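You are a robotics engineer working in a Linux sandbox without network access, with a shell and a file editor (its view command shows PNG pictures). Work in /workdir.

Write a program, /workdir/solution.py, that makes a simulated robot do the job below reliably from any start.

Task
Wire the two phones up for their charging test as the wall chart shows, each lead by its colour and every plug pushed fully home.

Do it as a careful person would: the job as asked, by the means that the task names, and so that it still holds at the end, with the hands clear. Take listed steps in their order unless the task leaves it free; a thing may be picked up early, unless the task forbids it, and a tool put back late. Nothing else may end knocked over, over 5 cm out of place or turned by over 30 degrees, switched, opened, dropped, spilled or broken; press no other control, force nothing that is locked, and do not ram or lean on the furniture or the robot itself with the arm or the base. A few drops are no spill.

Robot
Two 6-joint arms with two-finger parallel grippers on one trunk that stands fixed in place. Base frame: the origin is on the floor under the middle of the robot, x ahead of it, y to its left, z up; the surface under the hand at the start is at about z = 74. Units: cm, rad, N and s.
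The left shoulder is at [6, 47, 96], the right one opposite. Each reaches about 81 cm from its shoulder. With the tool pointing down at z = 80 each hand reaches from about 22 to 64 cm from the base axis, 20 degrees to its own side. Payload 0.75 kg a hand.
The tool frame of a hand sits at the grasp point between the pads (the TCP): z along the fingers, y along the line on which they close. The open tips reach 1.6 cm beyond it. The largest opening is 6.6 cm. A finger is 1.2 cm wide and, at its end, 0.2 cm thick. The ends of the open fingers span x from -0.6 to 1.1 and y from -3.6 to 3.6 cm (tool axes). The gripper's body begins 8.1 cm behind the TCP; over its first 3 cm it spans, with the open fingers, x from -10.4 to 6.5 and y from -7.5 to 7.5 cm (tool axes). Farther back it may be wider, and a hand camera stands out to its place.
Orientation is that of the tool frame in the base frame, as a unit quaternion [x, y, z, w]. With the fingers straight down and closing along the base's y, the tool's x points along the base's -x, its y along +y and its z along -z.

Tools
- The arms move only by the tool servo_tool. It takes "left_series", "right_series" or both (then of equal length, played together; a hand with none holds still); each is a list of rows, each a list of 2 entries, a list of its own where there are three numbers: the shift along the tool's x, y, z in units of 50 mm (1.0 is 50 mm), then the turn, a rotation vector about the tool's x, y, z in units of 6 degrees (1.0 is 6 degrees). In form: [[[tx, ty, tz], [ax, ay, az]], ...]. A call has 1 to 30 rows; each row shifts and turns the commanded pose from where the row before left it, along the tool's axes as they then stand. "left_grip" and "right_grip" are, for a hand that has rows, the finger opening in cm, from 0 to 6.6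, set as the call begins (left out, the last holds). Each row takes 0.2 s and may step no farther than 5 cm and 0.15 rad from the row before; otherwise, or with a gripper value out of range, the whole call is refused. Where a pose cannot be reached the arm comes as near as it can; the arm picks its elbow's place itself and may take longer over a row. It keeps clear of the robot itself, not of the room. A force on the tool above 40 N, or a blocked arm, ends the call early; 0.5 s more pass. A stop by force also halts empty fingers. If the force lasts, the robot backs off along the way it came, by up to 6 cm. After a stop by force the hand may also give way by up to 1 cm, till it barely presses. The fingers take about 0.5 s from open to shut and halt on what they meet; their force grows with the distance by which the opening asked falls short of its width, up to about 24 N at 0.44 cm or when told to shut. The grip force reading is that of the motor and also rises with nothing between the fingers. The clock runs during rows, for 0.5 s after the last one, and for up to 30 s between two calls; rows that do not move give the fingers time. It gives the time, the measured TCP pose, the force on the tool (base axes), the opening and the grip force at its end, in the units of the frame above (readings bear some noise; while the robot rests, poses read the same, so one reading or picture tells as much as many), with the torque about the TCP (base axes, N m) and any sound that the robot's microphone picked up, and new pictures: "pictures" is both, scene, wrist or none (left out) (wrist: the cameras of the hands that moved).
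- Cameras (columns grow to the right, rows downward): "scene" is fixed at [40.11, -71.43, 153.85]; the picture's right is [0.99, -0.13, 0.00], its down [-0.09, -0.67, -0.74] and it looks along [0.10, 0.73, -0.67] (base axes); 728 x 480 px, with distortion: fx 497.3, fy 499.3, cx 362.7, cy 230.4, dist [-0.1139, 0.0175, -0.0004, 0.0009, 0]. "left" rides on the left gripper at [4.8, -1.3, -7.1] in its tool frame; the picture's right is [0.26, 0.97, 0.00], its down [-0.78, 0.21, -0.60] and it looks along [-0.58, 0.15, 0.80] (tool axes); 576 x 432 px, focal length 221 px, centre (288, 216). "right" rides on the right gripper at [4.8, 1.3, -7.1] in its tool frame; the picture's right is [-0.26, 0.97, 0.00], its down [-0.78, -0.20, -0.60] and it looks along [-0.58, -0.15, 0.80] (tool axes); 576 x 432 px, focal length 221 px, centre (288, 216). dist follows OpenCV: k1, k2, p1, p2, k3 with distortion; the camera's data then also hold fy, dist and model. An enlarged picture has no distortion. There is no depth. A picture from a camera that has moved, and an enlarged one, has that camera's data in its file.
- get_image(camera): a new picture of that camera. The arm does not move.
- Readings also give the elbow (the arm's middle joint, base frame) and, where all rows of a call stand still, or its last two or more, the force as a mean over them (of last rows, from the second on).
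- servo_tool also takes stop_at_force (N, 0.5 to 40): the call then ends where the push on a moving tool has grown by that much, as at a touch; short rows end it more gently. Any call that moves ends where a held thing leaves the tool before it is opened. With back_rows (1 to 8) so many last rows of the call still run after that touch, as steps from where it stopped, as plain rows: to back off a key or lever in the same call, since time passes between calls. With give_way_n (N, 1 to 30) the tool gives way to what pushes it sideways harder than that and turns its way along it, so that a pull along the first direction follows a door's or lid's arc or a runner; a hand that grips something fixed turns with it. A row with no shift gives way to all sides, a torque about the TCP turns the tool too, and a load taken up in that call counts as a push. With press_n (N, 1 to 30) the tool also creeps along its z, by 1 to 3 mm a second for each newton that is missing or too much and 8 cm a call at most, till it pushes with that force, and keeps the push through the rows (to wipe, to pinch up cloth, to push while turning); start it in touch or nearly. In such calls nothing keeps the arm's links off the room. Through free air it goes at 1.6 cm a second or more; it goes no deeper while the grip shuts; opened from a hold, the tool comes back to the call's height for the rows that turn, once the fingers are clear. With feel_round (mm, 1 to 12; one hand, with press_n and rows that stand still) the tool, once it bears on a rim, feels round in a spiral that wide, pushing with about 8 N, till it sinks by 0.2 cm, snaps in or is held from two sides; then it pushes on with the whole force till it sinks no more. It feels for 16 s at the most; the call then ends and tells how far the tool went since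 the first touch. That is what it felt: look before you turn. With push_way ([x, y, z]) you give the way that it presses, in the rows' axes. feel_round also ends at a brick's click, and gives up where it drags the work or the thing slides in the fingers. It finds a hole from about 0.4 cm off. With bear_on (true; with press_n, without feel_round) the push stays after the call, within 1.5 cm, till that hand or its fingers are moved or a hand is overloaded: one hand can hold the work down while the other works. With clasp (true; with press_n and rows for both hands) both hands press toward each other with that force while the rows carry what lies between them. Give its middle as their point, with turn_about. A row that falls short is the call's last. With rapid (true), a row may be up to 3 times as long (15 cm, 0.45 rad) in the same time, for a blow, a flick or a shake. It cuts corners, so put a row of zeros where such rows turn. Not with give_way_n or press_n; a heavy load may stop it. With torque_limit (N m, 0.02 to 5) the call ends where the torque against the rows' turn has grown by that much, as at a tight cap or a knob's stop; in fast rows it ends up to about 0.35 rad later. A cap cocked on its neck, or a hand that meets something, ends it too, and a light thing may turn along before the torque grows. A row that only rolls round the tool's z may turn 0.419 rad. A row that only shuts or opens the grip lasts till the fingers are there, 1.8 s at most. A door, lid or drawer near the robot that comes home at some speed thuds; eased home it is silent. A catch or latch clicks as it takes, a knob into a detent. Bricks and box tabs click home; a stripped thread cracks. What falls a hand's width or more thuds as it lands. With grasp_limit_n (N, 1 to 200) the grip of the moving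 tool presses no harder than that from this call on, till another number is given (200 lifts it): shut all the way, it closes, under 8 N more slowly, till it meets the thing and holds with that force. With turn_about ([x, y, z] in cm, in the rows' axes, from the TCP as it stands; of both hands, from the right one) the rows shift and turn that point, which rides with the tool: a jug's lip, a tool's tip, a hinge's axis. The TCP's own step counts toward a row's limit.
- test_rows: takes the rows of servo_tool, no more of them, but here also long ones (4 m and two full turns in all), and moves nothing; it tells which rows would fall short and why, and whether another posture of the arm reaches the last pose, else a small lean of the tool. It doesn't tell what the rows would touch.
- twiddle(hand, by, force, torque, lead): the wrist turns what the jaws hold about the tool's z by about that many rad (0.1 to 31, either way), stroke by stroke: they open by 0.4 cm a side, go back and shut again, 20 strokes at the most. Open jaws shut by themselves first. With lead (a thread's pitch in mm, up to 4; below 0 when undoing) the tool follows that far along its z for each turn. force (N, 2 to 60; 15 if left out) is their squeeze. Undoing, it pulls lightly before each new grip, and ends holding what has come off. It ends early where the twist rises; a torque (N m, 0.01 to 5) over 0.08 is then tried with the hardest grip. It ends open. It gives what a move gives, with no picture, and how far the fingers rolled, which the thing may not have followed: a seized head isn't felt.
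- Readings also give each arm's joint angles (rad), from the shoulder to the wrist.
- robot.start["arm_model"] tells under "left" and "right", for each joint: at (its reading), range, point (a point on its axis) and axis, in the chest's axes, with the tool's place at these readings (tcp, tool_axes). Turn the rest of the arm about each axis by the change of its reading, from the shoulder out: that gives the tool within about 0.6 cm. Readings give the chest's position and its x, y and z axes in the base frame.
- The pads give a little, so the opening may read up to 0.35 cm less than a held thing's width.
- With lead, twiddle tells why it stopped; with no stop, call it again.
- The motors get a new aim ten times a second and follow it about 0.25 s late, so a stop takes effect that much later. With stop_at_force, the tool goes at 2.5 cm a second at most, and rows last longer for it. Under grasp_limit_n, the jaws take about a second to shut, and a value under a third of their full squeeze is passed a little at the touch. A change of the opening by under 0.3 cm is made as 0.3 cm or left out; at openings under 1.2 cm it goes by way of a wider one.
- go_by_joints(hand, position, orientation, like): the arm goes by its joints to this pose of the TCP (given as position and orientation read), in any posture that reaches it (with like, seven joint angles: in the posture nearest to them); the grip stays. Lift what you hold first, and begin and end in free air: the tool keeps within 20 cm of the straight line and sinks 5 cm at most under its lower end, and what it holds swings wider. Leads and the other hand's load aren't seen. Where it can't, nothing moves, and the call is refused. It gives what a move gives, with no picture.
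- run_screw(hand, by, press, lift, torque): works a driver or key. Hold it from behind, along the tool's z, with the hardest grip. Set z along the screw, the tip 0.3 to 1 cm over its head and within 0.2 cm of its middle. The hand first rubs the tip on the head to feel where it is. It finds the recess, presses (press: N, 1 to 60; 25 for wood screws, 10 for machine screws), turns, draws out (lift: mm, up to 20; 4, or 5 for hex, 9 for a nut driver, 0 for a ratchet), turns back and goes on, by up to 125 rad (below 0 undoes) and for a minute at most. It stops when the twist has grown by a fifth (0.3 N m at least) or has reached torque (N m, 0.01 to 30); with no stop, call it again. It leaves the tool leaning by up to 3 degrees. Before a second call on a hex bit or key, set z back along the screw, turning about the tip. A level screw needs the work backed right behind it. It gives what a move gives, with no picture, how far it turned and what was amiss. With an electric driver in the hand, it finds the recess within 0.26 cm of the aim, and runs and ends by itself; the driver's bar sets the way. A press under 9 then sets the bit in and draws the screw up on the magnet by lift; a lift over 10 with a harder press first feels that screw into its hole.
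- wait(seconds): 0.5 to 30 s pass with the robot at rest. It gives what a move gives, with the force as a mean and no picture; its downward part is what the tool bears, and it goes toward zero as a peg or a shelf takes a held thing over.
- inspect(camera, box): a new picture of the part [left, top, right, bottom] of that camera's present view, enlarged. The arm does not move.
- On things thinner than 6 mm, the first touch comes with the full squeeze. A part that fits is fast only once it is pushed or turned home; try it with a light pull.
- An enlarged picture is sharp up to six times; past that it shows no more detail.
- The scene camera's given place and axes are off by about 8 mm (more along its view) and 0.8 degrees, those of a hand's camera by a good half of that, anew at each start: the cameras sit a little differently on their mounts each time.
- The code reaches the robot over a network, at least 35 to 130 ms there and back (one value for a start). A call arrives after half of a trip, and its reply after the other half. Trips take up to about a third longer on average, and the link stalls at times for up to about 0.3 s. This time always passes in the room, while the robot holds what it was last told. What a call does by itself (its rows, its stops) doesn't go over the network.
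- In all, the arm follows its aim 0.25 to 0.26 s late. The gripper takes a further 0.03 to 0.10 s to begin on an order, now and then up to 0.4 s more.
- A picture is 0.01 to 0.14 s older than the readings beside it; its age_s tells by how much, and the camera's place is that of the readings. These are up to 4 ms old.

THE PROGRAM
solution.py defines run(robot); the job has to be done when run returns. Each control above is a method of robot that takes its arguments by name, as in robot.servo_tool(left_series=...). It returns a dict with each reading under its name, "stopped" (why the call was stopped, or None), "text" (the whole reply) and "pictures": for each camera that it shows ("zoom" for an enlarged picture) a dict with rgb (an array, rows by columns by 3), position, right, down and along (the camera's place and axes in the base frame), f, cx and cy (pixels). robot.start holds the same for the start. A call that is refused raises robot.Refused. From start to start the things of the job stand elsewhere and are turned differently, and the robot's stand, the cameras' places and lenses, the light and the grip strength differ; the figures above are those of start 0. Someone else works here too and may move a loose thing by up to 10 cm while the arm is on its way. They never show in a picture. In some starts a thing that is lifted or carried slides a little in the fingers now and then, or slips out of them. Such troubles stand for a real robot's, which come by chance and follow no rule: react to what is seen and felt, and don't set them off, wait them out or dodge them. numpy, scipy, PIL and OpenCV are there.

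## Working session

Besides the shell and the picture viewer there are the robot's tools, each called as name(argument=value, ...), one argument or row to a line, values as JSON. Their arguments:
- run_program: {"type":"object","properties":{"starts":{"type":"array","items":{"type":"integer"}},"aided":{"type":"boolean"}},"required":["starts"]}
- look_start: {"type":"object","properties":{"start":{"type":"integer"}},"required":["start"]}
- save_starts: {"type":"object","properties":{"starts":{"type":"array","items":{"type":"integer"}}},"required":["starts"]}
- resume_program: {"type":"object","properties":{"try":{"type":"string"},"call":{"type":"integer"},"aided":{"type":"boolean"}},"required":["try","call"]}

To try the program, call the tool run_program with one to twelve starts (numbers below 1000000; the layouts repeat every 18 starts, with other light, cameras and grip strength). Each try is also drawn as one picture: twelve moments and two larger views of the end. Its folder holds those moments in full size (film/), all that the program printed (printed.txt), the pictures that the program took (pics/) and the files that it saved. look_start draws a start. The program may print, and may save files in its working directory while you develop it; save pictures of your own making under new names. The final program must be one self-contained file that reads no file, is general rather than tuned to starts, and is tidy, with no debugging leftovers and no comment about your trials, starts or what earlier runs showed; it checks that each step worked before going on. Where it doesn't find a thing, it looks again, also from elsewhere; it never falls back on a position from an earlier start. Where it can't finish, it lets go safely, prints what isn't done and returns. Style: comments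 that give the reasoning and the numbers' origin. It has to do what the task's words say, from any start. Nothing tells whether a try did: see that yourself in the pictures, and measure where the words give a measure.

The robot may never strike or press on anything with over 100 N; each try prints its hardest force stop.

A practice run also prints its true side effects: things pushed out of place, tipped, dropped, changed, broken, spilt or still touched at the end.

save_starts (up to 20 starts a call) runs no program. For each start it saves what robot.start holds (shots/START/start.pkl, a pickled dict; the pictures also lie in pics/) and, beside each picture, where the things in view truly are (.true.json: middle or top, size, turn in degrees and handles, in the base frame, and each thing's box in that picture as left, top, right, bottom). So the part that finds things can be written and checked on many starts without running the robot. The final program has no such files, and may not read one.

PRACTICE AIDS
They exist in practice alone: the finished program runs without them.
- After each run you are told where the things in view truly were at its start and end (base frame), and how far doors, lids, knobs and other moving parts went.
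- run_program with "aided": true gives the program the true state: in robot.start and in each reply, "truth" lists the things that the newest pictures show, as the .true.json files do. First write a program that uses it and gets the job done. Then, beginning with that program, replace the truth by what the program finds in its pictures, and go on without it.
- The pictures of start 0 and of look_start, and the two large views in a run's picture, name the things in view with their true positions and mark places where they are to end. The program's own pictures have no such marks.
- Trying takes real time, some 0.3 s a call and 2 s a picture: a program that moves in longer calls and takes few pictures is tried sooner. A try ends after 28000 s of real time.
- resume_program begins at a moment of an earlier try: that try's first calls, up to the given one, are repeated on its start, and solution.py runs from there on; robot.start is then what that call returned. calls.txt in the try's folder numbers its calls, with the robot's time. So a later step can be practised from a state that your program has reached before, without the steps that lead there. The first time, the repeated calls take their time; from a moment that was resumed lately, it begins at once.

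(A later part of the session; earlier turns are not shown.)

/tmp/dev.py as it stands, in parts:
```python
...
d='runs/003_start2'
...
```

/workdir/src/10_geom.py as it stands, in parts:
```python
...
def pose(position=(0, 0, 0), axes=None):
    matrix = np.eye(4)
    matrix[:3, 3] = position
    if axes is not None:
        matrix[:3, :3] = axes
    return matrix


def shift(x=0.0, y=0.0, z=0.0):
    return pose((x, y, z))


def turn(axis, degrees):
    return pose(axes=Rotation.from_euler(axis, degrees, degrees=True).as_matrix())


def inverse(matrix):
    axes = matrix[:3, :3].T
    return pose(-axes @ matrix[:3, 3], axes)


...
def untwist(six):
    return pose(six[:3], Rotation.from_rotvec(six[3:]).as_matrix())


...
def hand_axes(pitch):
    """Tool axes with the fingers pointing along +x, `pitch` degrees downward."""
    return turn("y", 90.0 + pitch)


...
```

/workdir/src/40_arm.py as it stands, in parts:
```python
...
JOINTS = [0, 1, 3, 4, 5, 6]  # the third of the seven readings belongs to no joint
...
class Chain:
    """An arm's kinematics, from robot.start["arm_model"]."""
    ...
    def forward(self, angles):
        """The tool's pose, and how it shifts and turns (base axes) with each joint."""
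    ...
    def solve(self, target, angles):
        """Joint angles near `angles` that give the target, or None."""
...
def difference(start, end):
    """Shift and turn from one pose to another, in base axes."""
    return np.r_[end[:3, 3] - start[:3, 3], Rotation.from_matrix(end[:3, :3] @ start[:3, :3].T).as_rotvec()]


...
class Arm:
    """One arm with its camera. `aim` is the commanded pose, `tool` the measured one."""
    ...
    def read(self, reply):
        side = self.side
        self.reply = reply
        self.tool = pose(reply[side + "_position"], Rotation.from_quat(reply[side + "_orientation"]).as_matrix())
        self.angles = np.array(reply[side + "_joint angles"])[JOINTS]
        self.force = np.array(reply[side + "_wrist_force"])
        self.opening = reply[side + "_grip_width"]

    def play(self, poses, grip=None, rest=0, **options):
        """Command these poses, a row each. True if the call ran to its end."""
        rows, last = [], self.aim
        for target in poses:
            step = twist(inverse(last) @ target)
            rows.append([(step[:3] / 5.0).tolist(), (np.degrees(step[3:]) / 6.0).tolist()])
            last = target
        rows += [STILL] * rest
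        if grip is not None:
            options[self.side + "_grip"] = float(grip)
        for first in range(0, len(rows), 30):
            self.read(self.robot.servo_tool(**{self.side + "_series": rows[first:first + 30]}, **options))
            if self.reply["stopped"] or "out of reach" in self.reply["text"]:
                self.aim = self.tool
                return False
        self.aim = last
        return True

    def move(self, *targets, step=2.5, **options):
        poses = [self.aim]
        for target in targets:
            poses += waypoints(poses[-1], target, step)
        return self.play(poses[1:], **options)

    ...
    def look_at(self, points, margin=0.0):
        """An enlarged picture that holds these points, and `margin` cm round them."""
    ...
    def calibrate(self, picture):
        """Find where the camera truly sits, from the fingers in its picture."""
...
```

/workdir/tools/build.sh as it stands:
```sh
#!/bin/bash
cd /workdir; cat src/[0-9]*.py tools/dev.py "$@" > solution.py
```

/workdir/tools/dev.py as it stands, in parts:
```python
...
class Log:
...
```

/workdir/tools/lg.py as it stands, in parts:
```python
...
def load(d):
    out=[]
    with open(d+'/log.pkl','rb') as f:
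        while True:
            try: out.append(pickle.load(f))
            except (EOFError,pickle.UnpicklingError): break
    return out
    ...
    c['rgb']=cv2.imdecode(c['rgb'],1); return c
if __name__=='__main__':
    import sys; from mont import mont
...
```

View /workdir/view/b.png

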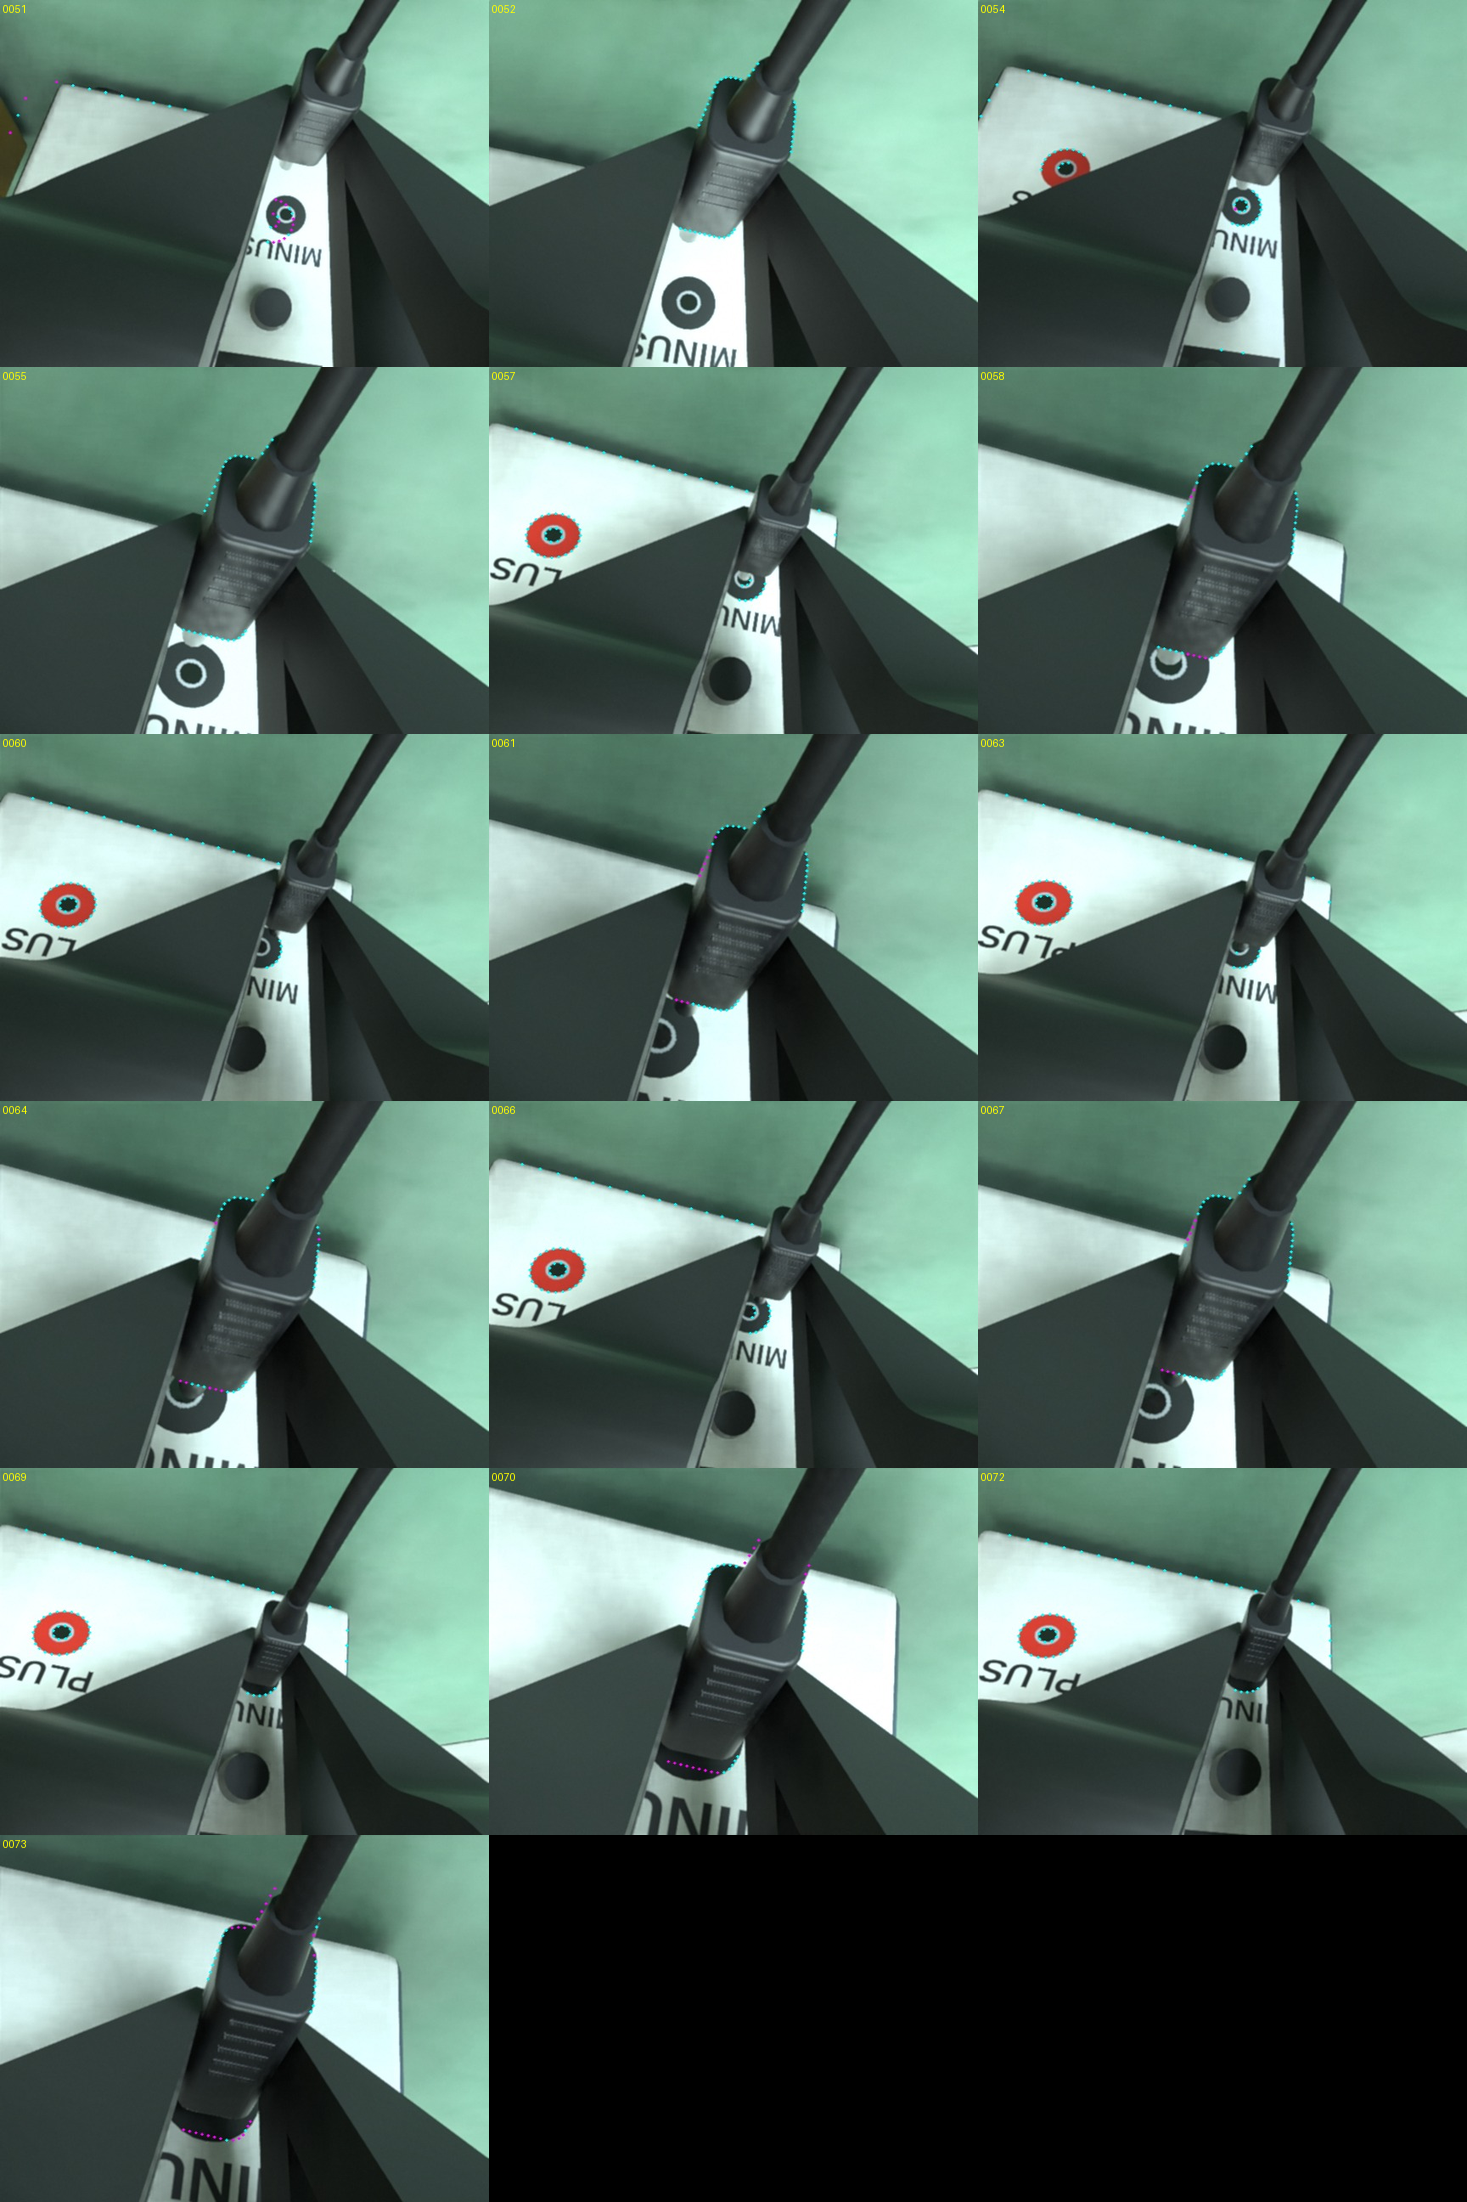

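View /workdir/view/a.png

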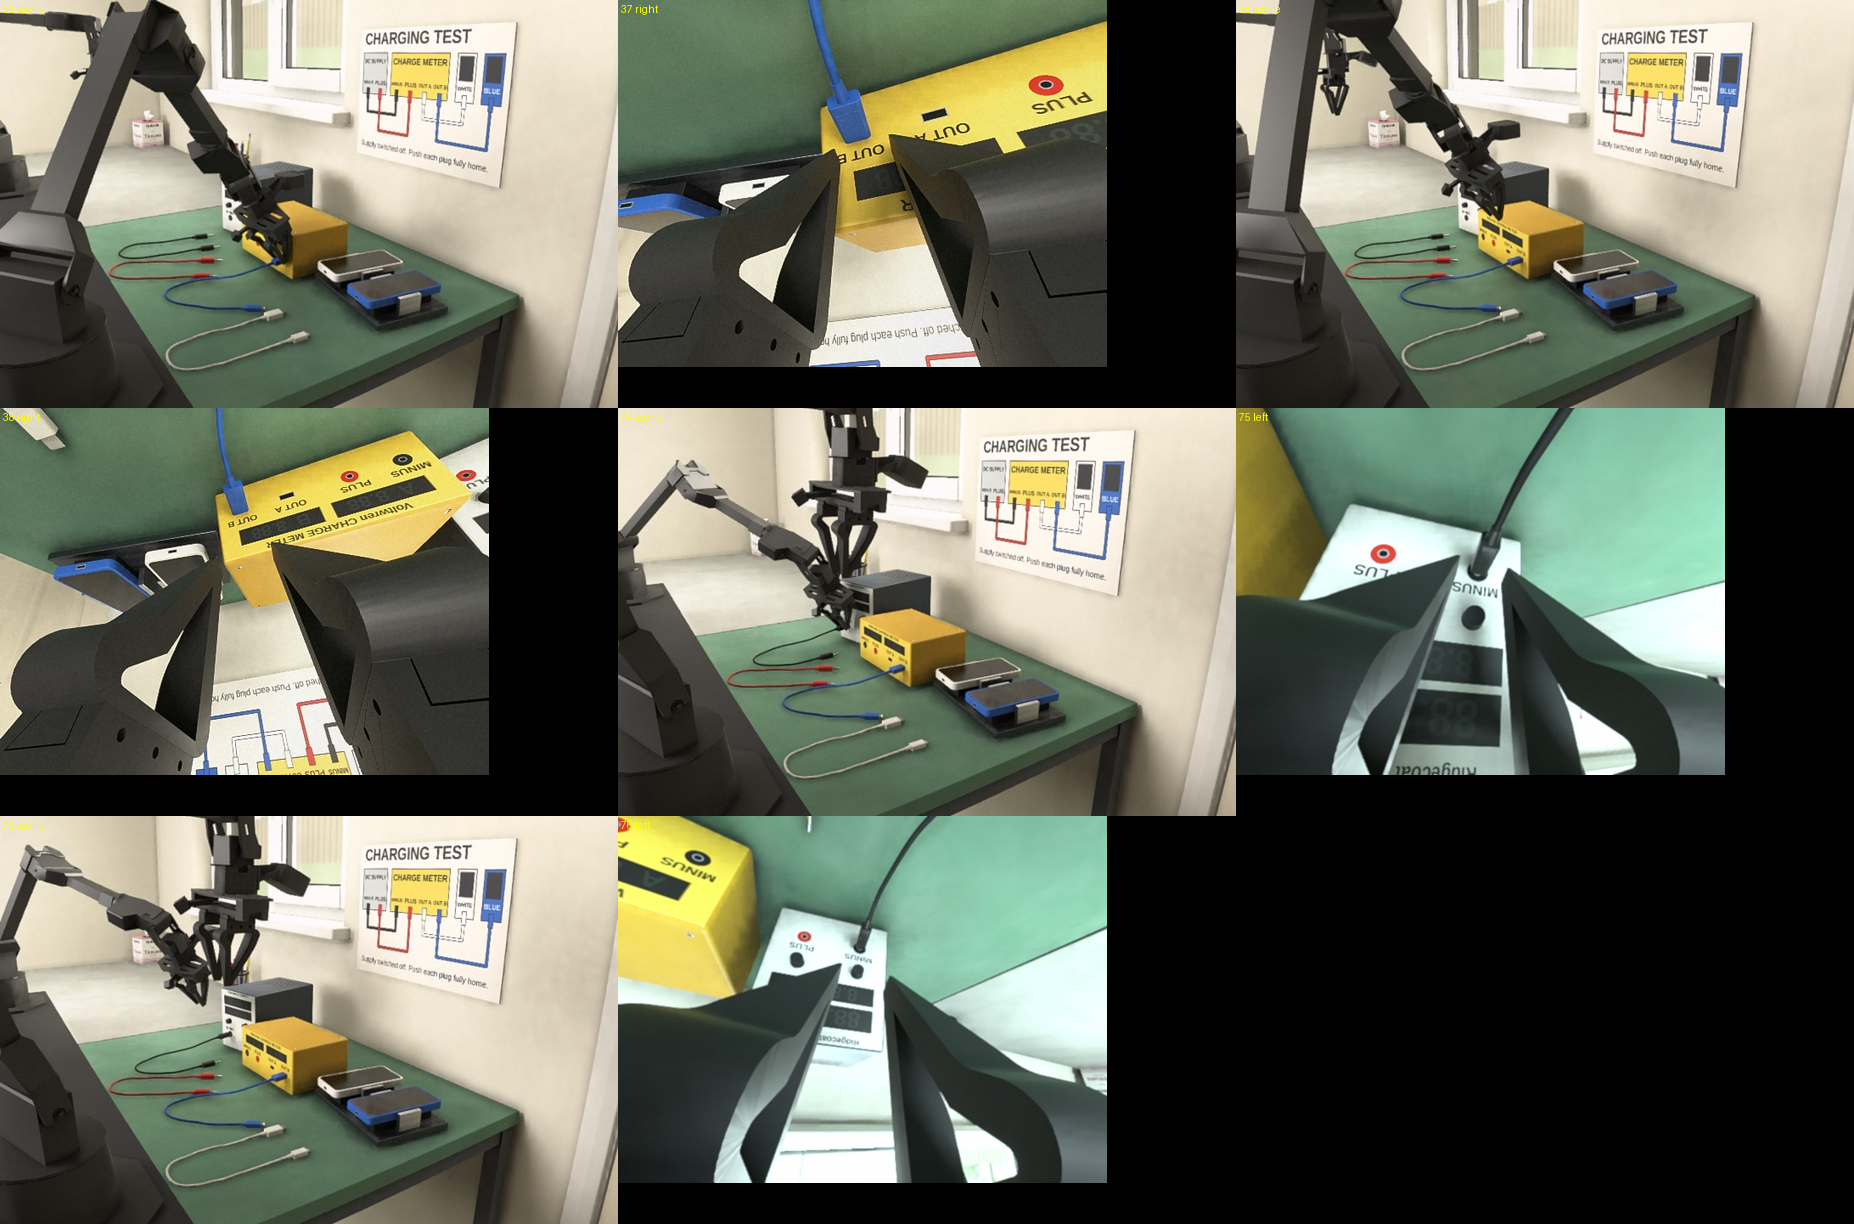

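```bash
cd /workdir && cat tools/off.py tools/lg.py && cat > tools/kfit.py <<'E'
exec(open('/workdir/tools/off.py').read())
import glob
def replay(d):
    L=load(d); st=L[0][3]; out=[]
    ch={s:Chain(st,s) for s in('left','right')}
    P=lambda r,s:pose(r[s+'_position'],Rotation.from_quat(r[s+'_orientation']).as_matrix())
    aim={s:P(st,s) for s in ch}
    for n,name,kw,r in L[1:]:
        if name!='servo_tool': continue
        for s in ch:
            if s+'_series' not in kw: continue
            for t,a in kw[s+'_series']: aim[s]=aim[s]@untwist(np.r_[np.array(t)*5,np.radians(np.array(a)*6)])
            if r['stopped'] or 'out of reach' in r['text'] or 'press_n' in kw: aim[s]=P(r,s); 
            if 'press_n' in kw: break
            q=np.array(r[s+'_joint angles'])[JOINTS]; qa=ch[s].solve(aim[s],q); qm=ch[s].solve(P(r,s),q)
            if qa is None or qm is None: continue
            J=ch[s].forward(qm)[1].copy(); J[:3]/=100
            tau=J.T@np.r_[r[s+'_wrist_force'],r[s+'_torque']]
            out.append((n,s,qa-qm,tau,qm))
        if 'press_n' in kw: break
    return out
if __name__=='__main__':
    D=replay(glob.glob('/workdir/runs/005*')[0])
    np.set_printoptions(precision=3,suppress=True,linewidth=170)
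    for n,s,dq,tau,q in D: print(n,s,(dq*1000).round(0),(-tau).round(2))
    for s in('left','right'):
        X=np.array([d[2] for d in D if d[1]==s]); Y=-np.array([d[3] for d in D if d[1]==s])
        for j in range(6):
            A=np.c_[X[:,j],np.ones(len(X))]; c=np.linalg.lstsq(A,Y[:,j],rcond=None)[0]; print(s,j,c,(Y[:,j]-A@c).std())
E
python3 tools/kfit.py
```

```text
"""offline: exec the solution + dev helpers"""
import sys,glob; sys.path.insert(0,'/workdir/tools')
exec(''.join(open(f).read() for f in sorted(glob.glob('/workdir/src/[0-9]*.py'))+['/workdir/tools/dev.py']))
from lg import load,getpic; from mont import mont
class FakeRobot:
    def __init__(s,start): s.start=start
import pickle, glob, numpy as np, json
from PIL import Image
def load(d):
    out=[]
    with open(d+'/log.pkl','rb') as f:
        while True:
            try: out.append(pickle.load(f))
            except (EOFError,pickle.UnpicklingError): break
    return out
def pic(d,n,cam=None):
    f=glob.glob(f'{d}/pics/{n:03d}_{cam or "*"}.png')[0]
    c=json.load(open(f[:-4]+'.json'))
    c={k:(np.array(v) if isinstance(v,list) else v) for k,v in c.items()}
    c['rgb']=np.array(Image.open(f).convert('RGB'))
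    return c
import cv2
def getpic(L,n,cam=None):
    P=L[n][3]['pictures']; c=dict(P[cam] if cam else list(P.values())[0])
    c['rgb']=cv2.imdecode(c['rgb'],1); return c
if __name__=='__main__':
    import sys; from mont import mont
    L=load(glob.glob(f'runs/{int(sys.argv[1]):03d}_*')[0]); ims=[];lab=[]
    for a in sys.argv[4:]:
        lo,hi=(map(int,a.split('-')) if '-' in a else (int(a),int(a)))
        for n in range(lo,min(hi+1,len(L))):
            for c in L[n][3]['pictures']: ims.append(getpic(L,n,c)['rgb']); lab.append(f'{n} {c}')
    mont(ims,'view/a.png',int(sys.argv[2]),float(sys.argv[3]),lab)
1 left [  2.   4. -11.  -7.  15.  -3.] [-0.3  -0.13  0.73 -0.25  0.54 -0.05]
2 right [ 6.  8.  4.  6. -2. -2.] [0.29 0.57 0.73 0.22 0.06 0.03]
4 right [ 5. 10.  6. -1. -4.  1.] [ 0.25  1.3   1.12  0.29 -0.04  0.  ]
6 right [ -1.  21.   2.  10. -16.  -6.] [-0.59  4.26  0.65  0.14 -1.    0.07]
8 right [  1.  21.   2.   4. -19.   1.] [ 0.27  4.76 -0.11  0.13 -1.61  0.02]
10 right [  4. -17.   6.   8.  -0.  -8.] [-0.38 -0.69  0.93  0.14  0.78  0.01]
12 right [-4.  7. -4. -6. -9.  4.] [ 0.37  0.45 -1.04 -0.16 -0.66 -0.05]
15 right [ -4.   4.  -6.  11.  -5. -14.] [-0.18  0.43 -0.86 -0.19 -0.43 -0.04]
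18 right [-2. -0. -3. -9. -7.  8.] [ 0.16 -0.27 -1.35 -0.16 -0.64  0.01]
21 right [-5.  5. -4. -6. -7.  5.] [ 0.29 -0.05 -1.33 -0.12 -0.64  0.03]
24 right [-1.  5. -8. -1.  5. -1.] [ 0.15 -0.04 -1.32 -0.2  -0.59 -0.04]
27 right [-5.  7. -9. -5.  2.  4.] [-0.57  0.61 -1.77 -0.28 -0.8   0.01]
30 right [-12.  13. -19.  -4.  -6.  -3.] [-0.7   1.59 -3.62 -0.64 -1.89 -0.09]
33 right [-20.   8. -23.  -4. -12. -11.] [-0.77  1.15 -4.9  -0.89 -2.44 -0.13]
36 right [-22.   4. -28. -10. -12. -10.] [-1.53 -0.97 -6.33 -1.16 -2.52 -0.05]
39 right [-24.  -2. -31. -12. -14.  -7.] [-0.93 -1.64 -6.33 -1.13 -2.52 -0.08]
42 right [-25.  -2. -39. -10.  -9. -10.] [-2.2  -2.32 -7.15 -1.41 -2.55 -0.07]
45 right [-23.  -9. -33. -19. -14.  -2.] [-1.59 -2.53 -7.29 -1.29 -2.72 -0.04]
48 right [-21.  -8. -20.  -9.  -1.   0.] [-2.09 -1.35 -3.22 -0.77 -0.88  0.02]
49 right [  4. -21.   5.  11.   8. -10.] [-0.46 -0.6   1.11  0.1   0.83  0.02]
50 right [  7. -18.   1.  12.   7. -14.] [ 0.15 -0.82  0.83  0.18  0.69  0.01]
51 right [ -2.  -1. -23.  -1.  18.   0.] [-0.2  -0.39 -0.28 -0.11  0.15 -0.  ]
52 left [ 1. 11. -1. -7. -0.  4.] [ 0.14  0.94  0.48  0.12 -0.02  0.03]
54 left [-5.  8. -4. -5.  1. 11.] [ 0.59  0.05 -0.98  0.03 -0.61  0.06]
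56 left [-12.  16.   9. -13. -15.   8.] [-0.98  4.85  0.69  0.06 -0.65  0.02]
58 left [ -4.  17.   8. -20. -12.  13.] [-0.01  3.21 -0.24  0.02 -0.82  0.04]
60 left [ -3. -18.   6.  -2.   5.  -9.] [-0.66 -1.06  0.45 -0.02  0.6   0.01]
62 left [-2.  8. -3. -8. -3. -0.] [ 0.31 -0.16 -1.54 -0.28 -1.09 -0.06]
65 left [-6.  8. -3. -1. -5. -5.] [ 0.1  -0.39 -1.68 -0.29 -1.06 -0.01]
68 left [-6.  5.  1. -4. -4. -5.] [-0.15  0.31 -0.5  -0.11 -0.51 -0.03]
71 left [ -4.   5.   2. -12. -10.   4.] [ 0.48 -0.42 -1.93 -0.26 -1.43 -0.02]
74 left [ -4.   2.  -7. -10.   0.  -3.] [ 0.68 -0.94 -1.59 -0.23 -0.89 -0.07]
77 left [-4.  4. -3. -5. -3. -4.] [ 0.46 -0.21 -1.26 -0.12 -0.9  -0.03]
80 left [-6.  5.  3. -7. -5.  0.] [ 0.66 -0.04 -1.42 -0.14 -1.08 -0.06]
83 left [-6.  5.  0. -7. -1. -5.] [ 0.19 -0.49 -1.6  -0.31 -1.   -0.04]
86 left [ -5.   6.   0. -11.  -2.   0.] [ 0.74 -0.47 -1.8  -0.21 -1.24 -0.06]
89 left [-12.   6.  -1. -14.  -7.  -3.] [ 0.56  0.77 -1.87 -0.18 -1.8  -0.06]
92 left [-19.   9.  -5. -19. -16.  -1.] [-0.31  0.42 -3.24 -0.68 -2.65 -0.14]
95 left [-27.  12. -12. -21. -20.  -8.] [-1.56  1.44 -3.47 -1.01 -3.12 -0.22]
98 left [-34.  12. -19. -24. -21. -12.] [-1.68  0.78 -4.83 -1.29 -3.95 -0.22]
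101 left [-40.  10. -21. -29. -26.  -8.] [-2.18 -0.28 -5.62 -1.63 -4.16 -0.27]
104 left [-44.   6. -25. -34. -25. -10.] [-2.44 -1.72 -6.67 -1.9  -4.36 -0.24]
107 left [-20.   5. -11. -21.   1.  -2.] [-1.45 -0.62 -2.17 -0.75 -1.31  0.03]
108 left [ -1. -24.  14.  -5.  -3.   7.] [-0.82  0.07  1.85  0.2   1.56  0.06]
109 left [ -4. -15.  -2.   7.   7. -11.] [-0.36 -0.7   1.06  0.12  1.19  0.03]
left 0 [59.869  0.329] 0.5271648419177927
left 1 [68.3   -0.082] 1.1849006481161775
left 2 [182.357  -0.903] 1.1865549878477413
left 3 [49.298  0.193] 0.2940588527744675
left 4 [130.292  -0.383] 0.7914637930669068
left 5 [ 8.776 -0.038] 0.07451974481509469
right 0 [60.229 -0.072] 0.42208160471935746
right 1 [120.353  -0.025] 1.1387820841115328
right 2 [185.515  -0.007] 0.9956067698512152
right 3 [48.223 -0.268] 0.33583375523227915
right 4 [92.002 -0.505] 0.7829371545941703
right 5 [ 2.517 -0.008] 0.04627607882267967
```

```bash
cd /workdir && cat > tools/kfit.py <<'E'
exec(open('/workdir/tools/off.py').read())
import glob
from scipy.optimize import least_squares
def replay(d):
    L=load(d); st=L[0][3]; out=[]
    ch={s:Chain(st,s) for s in('left','right')}
    P=lambda r,s:pose(r[s+'_position'],Rotation.from_quat(r[s+'_orientation']).as_matrix())
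    aim={s:P(st,s) for s in ch}; ep={s:(d,s,0) for s in ch}; org=dict(aim)
    for n,name,kw,r in L[1:]:
        if name!='servo_tool': continue
        if 'press_n' in kw: break
        for s in ch:
            if s+'_series' not in kw: continue
            for t,a in kw[s+'_series']: aim[s]=aim[s]@untwist(np.r_[np.array(t)*5,np.radians(np.array(a)*6)])
            if r['stopped'] or 'out of reach' in r['text']: aim[s]=P(r,s); ep[s]=(d,s,n); org[s]=aim[s]; continue
            q=np.array(r[s+'_joint angles'])[JOINTS]; qm=ch[s].solve(P(r,s),q)
            if qm is None: continue
            J=ch[s].forward(qm)[1].copy()
            out.append(dict(n=n,s=s,ep=ep[s],org=org[s],aim=aim[s],tool=P(r,s),J=J,W=np.r_[r[s+'_wrist_force'],r[s+'_torque']],q=qm))
    return out
if __name__=='__main__':
    D=sum([replay(glob.glob(f'/workdir/runs/00{k}*')[0]) for k in (5,6)],[])
    D=[d for d in D if np.linalg.cond(d['J']*np.array([1,1,1,20,20,20])[:,None])<60]
    eps=sorted(set(d['ep'] for d in D)); print(len(D),len(eps))
    np.set_printoptions(precision=3,suppress=True,linewidth=170)
    def dq(d,x):
        e=x[8+6*eps.index(d['ep']):][:6]*[1,1,1,.02,.02,.02]
        aim=d['org']@untwist(e)@inverse(d['org'])@d['aim']
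        return np.linalg.solve(d['J'],difference(d['tool'],aim))
    def pred(d,x,mode):
        tau=-np.exp(x[:6])*dq(d,x); J=d['J'].copy(); J[:3]/=100
        if mode==0: return np.linalg.solve(J.T,tau)
        if mode==1: return np.r_[np.linalg.lstsq(J[:3].T,tau,rcond=None)[0],0,0,0]
        if mode==2: return np.linalg.solve(J@J.T+np.diag(np.exp([x[6]]*3+[x[7]]*3)),J@tau)
    for mode in (0,1,2):
        def res(x): return np.r_[np.concatenate([(pred(d,x,mode)-d['W'])*[1,1,1,*[0 if mode==1 else 15]*3] for d in D]),x[8:]*.5,.01*x[6:8]]
        x=least_squares(res,np.r_[np.log([80,265,227,78,37,10]),-8,-3,np.zeros(6*len(eps))],loss='soft_l1').x
        R=np.array([pred(d,x,mode)-d['W'] for d in D]); print(mode,np.exp(x[:8]),R.std(0)); print(x[8:].reshape(-1,6))
E
python3 tools/kfit.py
```

```text
57 4
0 [13.646 15.139  8.321  1.821 10.632  0.     0.     0.054] [6.632 4.532 3.871 0.109 0.09  0.105]
[[ 0.22  -0.672  3.049  0.365  3.16   0.082]
 [-0.888  0.174  2.301  0.599  0.856 -0.077]
 [ 0.717  0.932  0.152 -0.397  0.706 -0.334]
 [-0.964  0.052  0.884 -0.935 -1.469 -0.07 ]]
1 [ 67.331  86.543 177.348  88.417 176.612   0.      1.      1.   ] [1.362 1.136 2.153 0.095 0.062 0.091]
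[[ 0.627  0.002 -0.588  0.721 -1.447  0.754]
 [ 0.507  0.074  0.041  0.179 -1.974 -1.008]
 [ 0.061  0.142  0.153  0.103 -0.046 -0.025]
 [ 1.186  0.809  0.202  1.327 -3.123 -1.838]]
2 [ 80.573 125.489 253.901 109.303 271.741  56.645   0.026 262.352] [1.357 1.168 1.984 0.094 0.062 0.083]
[[ 0.473  0.076 -0.465  0.652 -1.091  0.595]
 [ 0.361 -0.026  0.174  0.123 -1.457 -0.464]
 [ 0.102  0.121  0.234  0.09   0.234  0.1  ]
 [ 0.92   0.062  0.2    0.128 -3.026 -0.985]]
```

```bash
cd /workdir && cat >> tools/dev.py <<'E'
def resumed(robot,run):
    """dev: make a resumed robot.start look like a full start"""
    import glob
    first=pickle.load(open(glob.glob(f'/workdir/runs/{run:03d}_*')[0]+'/log.pkl','rb'))[3]
    for p in first['pictures'].values(): p['rgb']=cv2.imdecode(p['rgb'],1)
    now=dict(robot.start); robot=Log(robot); robot.start=first
    arms={h:Arm(robot,h) for h in('left','right')}
    for h,a in arms.items(): a.calibrate(first['pictures'][h]); a.read(now); a.aim=a.tool
    return robot,arms
E
cat > exp3.py <<'E'
K=np.array([80,200,190,75,135,12.])
def run(robot):
    robot,arms=resumed(robot,6); arm=arms['left']
    home=arm.tool; A=turn('z',17.5)[:3,:3]; rec=[]
    def rep(tag):
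        q=arm.chain.solve(arm.tool,arm.angles); qa=arm.chain.solve(arm.aim,q); J=arm.chain.forward(q)[1].copy(); J[:3]/=100
        W=np.r_[arm.reply['left_mean force'],arm.reply['left_torque']]
        rec.append((qa-q,J,W))
        print(tag,'moved',A.T@(arm.tool[:3,3]-home[:3,3]),'F',A.T@W[:3],W[3:],'dq',((qa-q)*1e3).round(0),'tau',-J.T@W)
    q0=arm.chain.solve(home,arm.angles); J=arm.chain.forward(q0)[1].copy(); J[:3]/=100
    for F in [(0,0,0),(0,6,0),(0,12,0),(0,-6,0),(0,-12,0),(0,0,6),(0,0,12),(0,0,-6),(0,0,-12),(0,0,0),(5,0,0),(10,0,0),(14,0,0),(18,0,0),(22,0,0),(26,0,0),(30,0,0)]:
        t=arm.chain.forward(q0+J[:3].T@(A@F)/K)[0]
        arm.move(t,step=.3,rest=3); rep(F)
    pickle.dump(rec,open('rec.pkl','wb'))
    arm.move(arm.tool); arm.play([],grip=2.3,rest=3); arm.move(shift(z=3)@pose(-2*A[:,0])@arm.tool,pictures='wrist')
E
tools/build.sh exp3.py
```

```text
(no output)
```

resume_program(
  try="006_start2",
  call=68,
  aided=true,
)

```text
start 2: the program crashed; ended at 126 s after 16 calls; force stops 0; side effects: ct black lead a is still touched; picture: runs/007_start2/film.png
truly, at the start (base frame, cm): red lead middle [29.6, 0.0, 74.3]; red banana plug middle [41.8, -2.6, 74.5], turned -121.0 degrees; red banana plug middle [37.7, -9.5, 74.5], turned -121.0 degrees; black lead middle [34.0, 10.6, 74.3]; black banana plug middle [46.4, 11.9, 74.5], turned -103.0 degrees; black banana plug middle [44.7, 4.1, 74.5], turned -103.0 degrees; blue lead middle [27.1, -17.4, 74.2]; blue wide usb plug middle [39.0, -15.1, 74.5], turned -99.0 degrees; blue small usb plug middle [37.8, -23.0, 74.4], turned -99.0 degrees; white lead middle [30.0, -33.2, 74.2]; white wide usb plug middle [41.6, -29.6, 74.5], turned -92.0 degrees; white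 small usb plug middle [41.3, -37.6, 74.4], turned -92.0 degrees; charge meter middle [58.0, -9.5, 78.8], turned -90.0 degrees; bench supply middle [63.8, 11.0, 81.5], turned -77.0 degrees; phone holder middle [61.3, -33.0, 76.3], turned -98.0 degrees
truly, at the end (base frame, cm): red lead middle [29.6, 0.0, 74.3]; red banana plug middle [41.8, -2.6, 74.5], turned -121.0 degrees; red banana plug middle [37.7, -9.5, 74.5], turned -121.0 degrees; black lead middle [37.6, 9.3, 75.1]; black banana plug middle [52.4, 11.4, 77.9], turned -77.0 degrees; black banana plug middle [44.9, 4.0, 74.5], turned -85.0 degrees; blue lead middle [35.8, -16.0, 75.0]; blue wide usb plug middle [50.1, -17.4, 77.9], turned -88.0 degrees; blue small usb plug middle [39.9, -25.7, 74.4], turned -123.0 degrees; white lead middle [30.0, -33.2, 74.2]; white wide usb plug middle [41.6, -29.6, 74.5], turned -92.0 degrees; white small usb plug middle [41.3, -37.6, 74.4], turned -92.0 degrees; bench supply middle [63.8, 11.0, 81.5], turned -77.0 degrees; charge meter middle [58.3, -9.6, 78.8], turned -88.0 degrees; duct tape middle [75.0, 44.0, 76.4], turned -90.0 degrees; phone holder middle [61.3, -33.0, 76.3], turned -98.0 degrees
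F [-1.56  8.22 -1.08] [0.09 0.1  0.22] dq [ 25.  -4.  -9.  -5. -10.  -1.] tau [ 2.23 -2.11 -3.05 -0.27 -1.89 -0.13]
(0, -12, 0) moved [-0.09 -0.02 -0.01] F [ 1.52  8.21 -1.53] [0.17 0.14 0.41] dq [ 50.  -9. -18.  -4. -18.  -6.] tau [ 3.87 -2.22 -2.83  0.04 -2.01 -0.25]
(0, 0, 6) moved [-0.09 -0.03  0.01] F [-1.87  2.21 -4.5 ] [-0.06  0.16  0.09] dq [ -0. -16. -11. -13.   1.   0.] tau [-0.05 -3.12 -2.35 -0.74 -0.59 -0.08]
(0, 0, 12) moved [-0.12 -0.04  0.03] F [ -1.33   0.41 -10.93] [-0.05  0.25 -0.02] dq [ -1. -33. -19. -19.  -3.   1.] tau [-0.51 -6.55 -3.79 -1.2  -0.28  0.03]
(0, 0, -6) moved [-0.07  0.01  0.03] F [-1.94  2.96  6.19] [-0.03 -0.22  0.01] dq [-2. 18. 10.  7. -3. -3.] tau [ 0.08  3.12  0.94  0.39 -0.46 -0.06]
(0, 0, -12) moved [-0.05  0.02 -0.13] F [-2.56  3.63 13.46] [ 0.02 -0.29 -0.02] dq [-0. 31. 23.  8. -4.  6.] tau [-0.02  7.13  2.89  0.97 -0.52 -0.02]
(0, 0, 0) moved [-0.08 -0.01 -0.14] F [-0.34 -1.93  2.42] [0.13 0.05 0.03] dq [-1. -3.  3. -5. -3.  3.] tau [-0.78  1.52  1.12  0.14  0.27  0.04]
(5, 0, 0) moved [-0.09 -0.02 -0.15] F [-4.84 -2.04  1.58] [0.12 0.09 0.16] dq [-30.  -4.  -4. -14.   1.   0.] tau [-2.81  0.7   0.23 -0.62  0.13 -0.07]
(10, 0, 0) moved [-0.09 -0.05 -0.13] F [-10.27   1.71   0.45] [-0.05  0.04  0.  ] dq [-59.  -6.  -5. -26.  -2.   4.] tau [-4.29 -0.77 -1.81 -1.37 -0.5  -0.02]
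(14, 0, 0) moved [-0.06 -0.06 -0.13] F [-13.5    1.16  -0.69] [-0.06  0.16 -0.13] dq [-82.  -8.  -7. -34.  -1.   2.] tau [-6.13 -1.66 -2.54 -1.92 -0.44  0.11]
(18, 0, 0) moved [ 0.01 -0.1  -0.12] F [-14.44  -3.49  -1.18] [-0.13  0.18 -0.12] dq [-104.  -10.   -9.  -43.    1.    1.] tau [-8.12 -1.27 -1.46 -2.22  0.49  0.07]
(22, 0, 0) moved [ 0.06 -0.09 -0.11] F [-18.91  -1.93  -1.17] [ 0.01  0.22 -0.01] dq [-125.  -10.  -13.  -54.    4.    8.] tau [-9.61 -1.98 -2.69 -2.78 -0.09  0.04]
   [16] ['stops so far: 1', 'stopped in row 4 (left hand): the arm was blocked; the commanded pose is now the measured one']
Traceback (most recent call last):
  File "solution.py", line 631, in run
    arm.move(t,step=.3,rest=3); rep(F)
                                ~~~^^^
  File "solution.py", line 625, in rep
    W=np.r_[arm.reply['left_mean force'],arm.reply['left_torque']]
            ~~~~~~~~~^^^^^^^^^^^^^^^^^^^
KeyError: 'left_mean force'
```

```bash
cd /workdir && head -8 runs/007_start2/printed.txt; python3 - <<'E'
exec(open('/workdir/tools/off.py').read())
L=load('runs/007_start2'); print(L[-1][3]['text'])
st=load('runs/006_start2')[0][3]; print(st['arm_model']['left'])
E
```

```text
(0, 0, 0) moved [-0.01 -0.01  0.  ] F [-1.58  3.07  0.18] [-0.05 -0.06 -0.03] dq [-1. -1.  2.  0. -3.  0.] tau [ 0.25 -0.4  -0.97 -0.12 -0.56 -0.01]
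(0, 6, 0) moved [-0.01  0.    0.01] F [-1.25 -3.42  2.21] [-0.02 -0.1  -0.05] dq [-25.   5.  10.  -5.   8.   4.] tau [-1.78  1.77  1.57  0.02  0.76  0.02]
(0, 12, 0) moved [-0.    0.02  0.01] F [-3.07 -7.07  4.  ] [-0.06 -0.18 -0.24] dq [-50.  11.  16.  -3.  20.   4.] tau [-4.06  3.29  2.99 -0.02  1.63  0.15]
(0, -6, 0) moved [-0.08  0.    0.  ] F [-1.56  8.22 -1.08] [0.09 0.1  0.22] dq [ 25.  -4.  -9.  -5. -10.  -1.] tau [ 2.23 -2.11 -3.05 -0.27 -1.89 -0.13]
(0, -12, 0) moved [-0.09 -0.02 -0.01] F [ 1.52  8.21 -1.53] [0.17 0.14 0.41] dq [ 50.  -9. -18.  -4. -18.  -6.] tau [ 3.87 -2.22 -2.83  0.04 -2.01 -0.25]
(0, 0, 6) moved [-0.09 -0.03  0.01] F [-1.87  2.21 -4.5 ] [-0.06  0.16  0.09] dq [ -0. -16. -11. -13.   1.   0.] tau [-0.05 -3.12 -2.35 -0.74 -0.59 -0.08]
(0, 0, 12) moved [-0.12 -0.04  0.03] F [ -1.33   0.41 -10.93] [-0.05  0.25 -0.02] dq [ -1. -33. -19. -19.  -3.   1.] tau [-0.51 -6.55 -3.79 -1.2  -0.28  0.03]
(0, 0, -6) moved [-0.07  0.01  0.03] F [-1.94  2.96  6.19] [-0.03 -0.22  0.01] dq [-2. 18. 10.  7. -3. -3.] tau [ 0.08  3.12  0.94  0.39 -0.46 -0.06]
clock: 126.2
left_position: [52.23, 12.09, 79.01]
left_orientation: [-0.146, 0.955, 0.035, 0.256]
left_wrist_force: [-0.6, 2.1, -0.6]
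left_torque: [-0.09, 0.06, -0.01]
left_grip_width: 0.99
left_grip_force: 32.7
left_joint angles: [0.799, 0.857, 0.0, 1.23, -0.604, 0.89, 1.45]
left_elbow: [24.5, 27.89, 111.1]
right_position: [30.97, -35.64, 103.16]
right_orientation: [-0.005, 1.0, 0.017, 0.014]
right_wrist_force: [-0.6, 0.4, -0.2]
right_torque: [-0.04, 0.02, -0.04]
right_grip_width: 2.88
right_grip_force: 0.1
right_joint angles: [0.412, -0.3, 0.0, 1.981, 0.021, 1.422, 0.396]
right_elbow: [3.09, -48.28, 126.42]
left joints allow a turn about the tool's z of: [4.363, -1.571]
chest position: [0.02, 0.02, 96.0]
chest axes: [[1.0, 0.0, -0.0001], [0.0, 1.0, 0.0], [0.0001, 0.0, 1.0]]
stops so far: 1
stopped in row 4 (left hand): the arm was blocked; the commanded pose is now the measured one
{'at': [0.99047, 0.7456, 0.0, 0.56217, 0.00087, 1.85773, 0.98332], 'range': [[-3.05433, 3.05433], [-1.81514, 1.22173], [0.0, 0.0], [0.03491, 3.10669], [-3.05433, 3.05433], [-1.8326, 2.19911], [-3.05433, 3.05433]], 'point': [[6.0, 47.0, -4.81], [6.0, 47.0, 0.0], [6.0, 47.0, 0.0], [19.56, 26.32, 18.0], [30.15, 10.17, 23.2], [35.44, 2.1, 25.8], [35.3, 2.3, 15.33]], 'axis': [[0.0, 0.0, -1.0], [0.8363, 0.5483, 0.0], [0.0, 0.0, 0.0], [0.8363, 0.5483, 0.0], [-0.5295, 0.8075, -0.26], [0.8364, 0.5482, -0.0008], [0.0139, -0.0196, 0.9997]], 'slides': [False, False, False, False, False, False, False], 'tcp': [35.17, 2.49, 5.83], 'tool_axes': [[-0.9999, 0.0063, 0.0132], [0.0066, 0.9998, 0.0196], [-0.0131, 0.0196, -0.9997]]}
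```

```bash
cd /workdir && cat > exp3.py <<'E'
K=np.array([77,210,160,50,95,12.])
def run(robot):
    robot,arms=resumed(robot,6); arm=arms['left']; R=arms['right']
    R.move(shift(38,-14,96)@turn('z',50)@hand_axes(50),shift(42,-4,86)@turn('z',60)@hand_axes(30),pictures='wrist')
    R.look_at([(52,11.5,78)],4); R.look_at([(52,11.5,84)],12)
    robot.inspect(camera='scene',box=[240,140,420,275])
    home=arm.tool; A=turn('z',17.5)[:3,:3]; rec=[]
    def rep(tag):
        W=np.r_[arm.reply.get('left_mean force',arm.force),arm.reply['left_torque']]
        print(tag,'moved',A.T@(arm.tool[:3,3]-home[:3,3]),'F',A.T@W[:3],W[3:])
    rep(0)
    q0=arm.chain.solve(home,arm.angles); J=arm.chain.forward(q0)[1].copy(); J[:3]/=100
    for F in [(10,0,0),(18,0,0),(21,0,0),(24,4,0),(26,8,0),(29,12,0)]:
        t=arm.chain.forward(q0+J[:3].T@(A@F)/K)[0]
        ok=arm.move(t,step=.3,rest=3); rep(F); R.look_at([(52,11.5,78)],4)
        if not ok: break
    arm.move(arm.tool); arm.play([],grip=2.3,rest=3); arm.move(shift(z=5)@pose(-3*A[:,0])@arm.tool,pictures='wrist');R.look_at([(52,11.5,78)],4)
E
tools/build.sh exp3.py
```

```text
(no output)
```

resume_program(
  try="006_start2",
  call=68,
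  aided=true,
)

```text
start 2: the program ran to its end; ended at 104 s after 16 calls; force stops 0; side effects: none; picture: runs/008_start2/film.png
truly, at the start (base frame, cm): red lead middle [29.6, 0.0, 74.3]; red banana plug middle [41.8, -2.6, 74.5], turned -121.0 degrees; red banana plug middle [37.7, -9.5, 74.5], turned -121.0 degrees; black lead middle [34.0, 10.6, 74.3]; black banana plug middle [46.4, 11.9, 74.5], turned -103.0 degrees; black banana plug middle [44.7, 4.1, 74.5], turned -103.0 degrees; blue lead middle [27.1, -17.4, 74.2]; blue wide usb plug middle [39.0, -15.1, 74.5], turned -99.0 degrees; blue small usb plug middle [37.8, -23.0, 74.4], turned -99.0 degrees; white lead middle [30.0, -33.2, 74.2]; white wide usb plug middle [41.6, -29.6, 74.5], turned -92.0 degrees; white small usb plug middle [41.3, -37.6, 74.4], turned -92.0 degrees; charge meter middle [58.0, -9.5, 78.8], turned -90.0 degrees; bench supply middle [63.8, 11.0, 81.5], turned -77.0 degrees; phone holder middle [61.3, -33.0, 76.3], turned -98.0 degrees
truly, at the end (base frame, cm): red lead middle [29.6, 0.0, 74.3]; red banana plug middle [41.8, -2.6, 74.5], turned -121.0 degrees; red banana plug middle [37.7, -9.5, 74.5], turned -121.0 degrees; black lead middle [38.0, 9.8, 75.3]; black banana plug middle [52.8, 11.9, 78.0], turned -78.0 degrees; black banana plug middle [45.0, 3.9, 74.5], turned -88.0 degrees; blue lead middle [35.8, -16.0, 75.0]; blue wide usb plug middle [50.1, -17.4, 77.9], turned -88.0 degrees; blue small usb plug middle [39.9, -25.7, 74.4], turned -123.0 degrees; white lead middle [30.0, -33.2, 74.2]; white wide usb plug middle [41.6, -29.6, 74.5], turned -92.0 degrees; white small usb plug middle [41.3, -37.6, 74.4], turned -92.0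 degrees; bench supply middle [63.8, 11.2, 81.5], turned -78.0 degrees; charge meter middle [58.3, -9.6, 78.8], turned -88.0 degrees; phone holder middle [61.3, -33.0, 76.3], turned -98.0 degrees; duct tape middle [75.0, 44.0, 76.4], turned -90.0 degrees
0 moved [0. 0. 0.] F [-7.97  8.18  3.61] [-0.05 -0.07 -0.05]
(10, 0, 0) moved [ 0.   -0.05  0.  ] F [-11.9    4.82   1.67] [-0.07  0.01  0.06]
   [7] ['heard: snap']
(18, 0, 0) moved [0.64 0.17 0.02] F [-15.66  -1.39  -2.78] [-0.09  0.3  -0.12]
(21, 0, 0) moved [0.64 0.17 0.01] F [-18.19  -1.55  -2.04] [-0.05  0.25 -0.11]
   [11] ['stops so far: 1', 'stopped in row 6 (left hand): the arm was blocked; the commanded pose is now the measured one']
(24, 4, 0) moved [0.63 0.24 0.02] F [-1.33  2.1  -1.3 ] [-0.09 -0.04 -0.09]
   [13] ['stops so far: 1']
   [14] ['stops so far: 1']
   [15] ['stops so far: 1']
```

```bash
cd /workdir && python3 tools/lg.py 8 3 0.85 1-30
```

```text
(no output)
```

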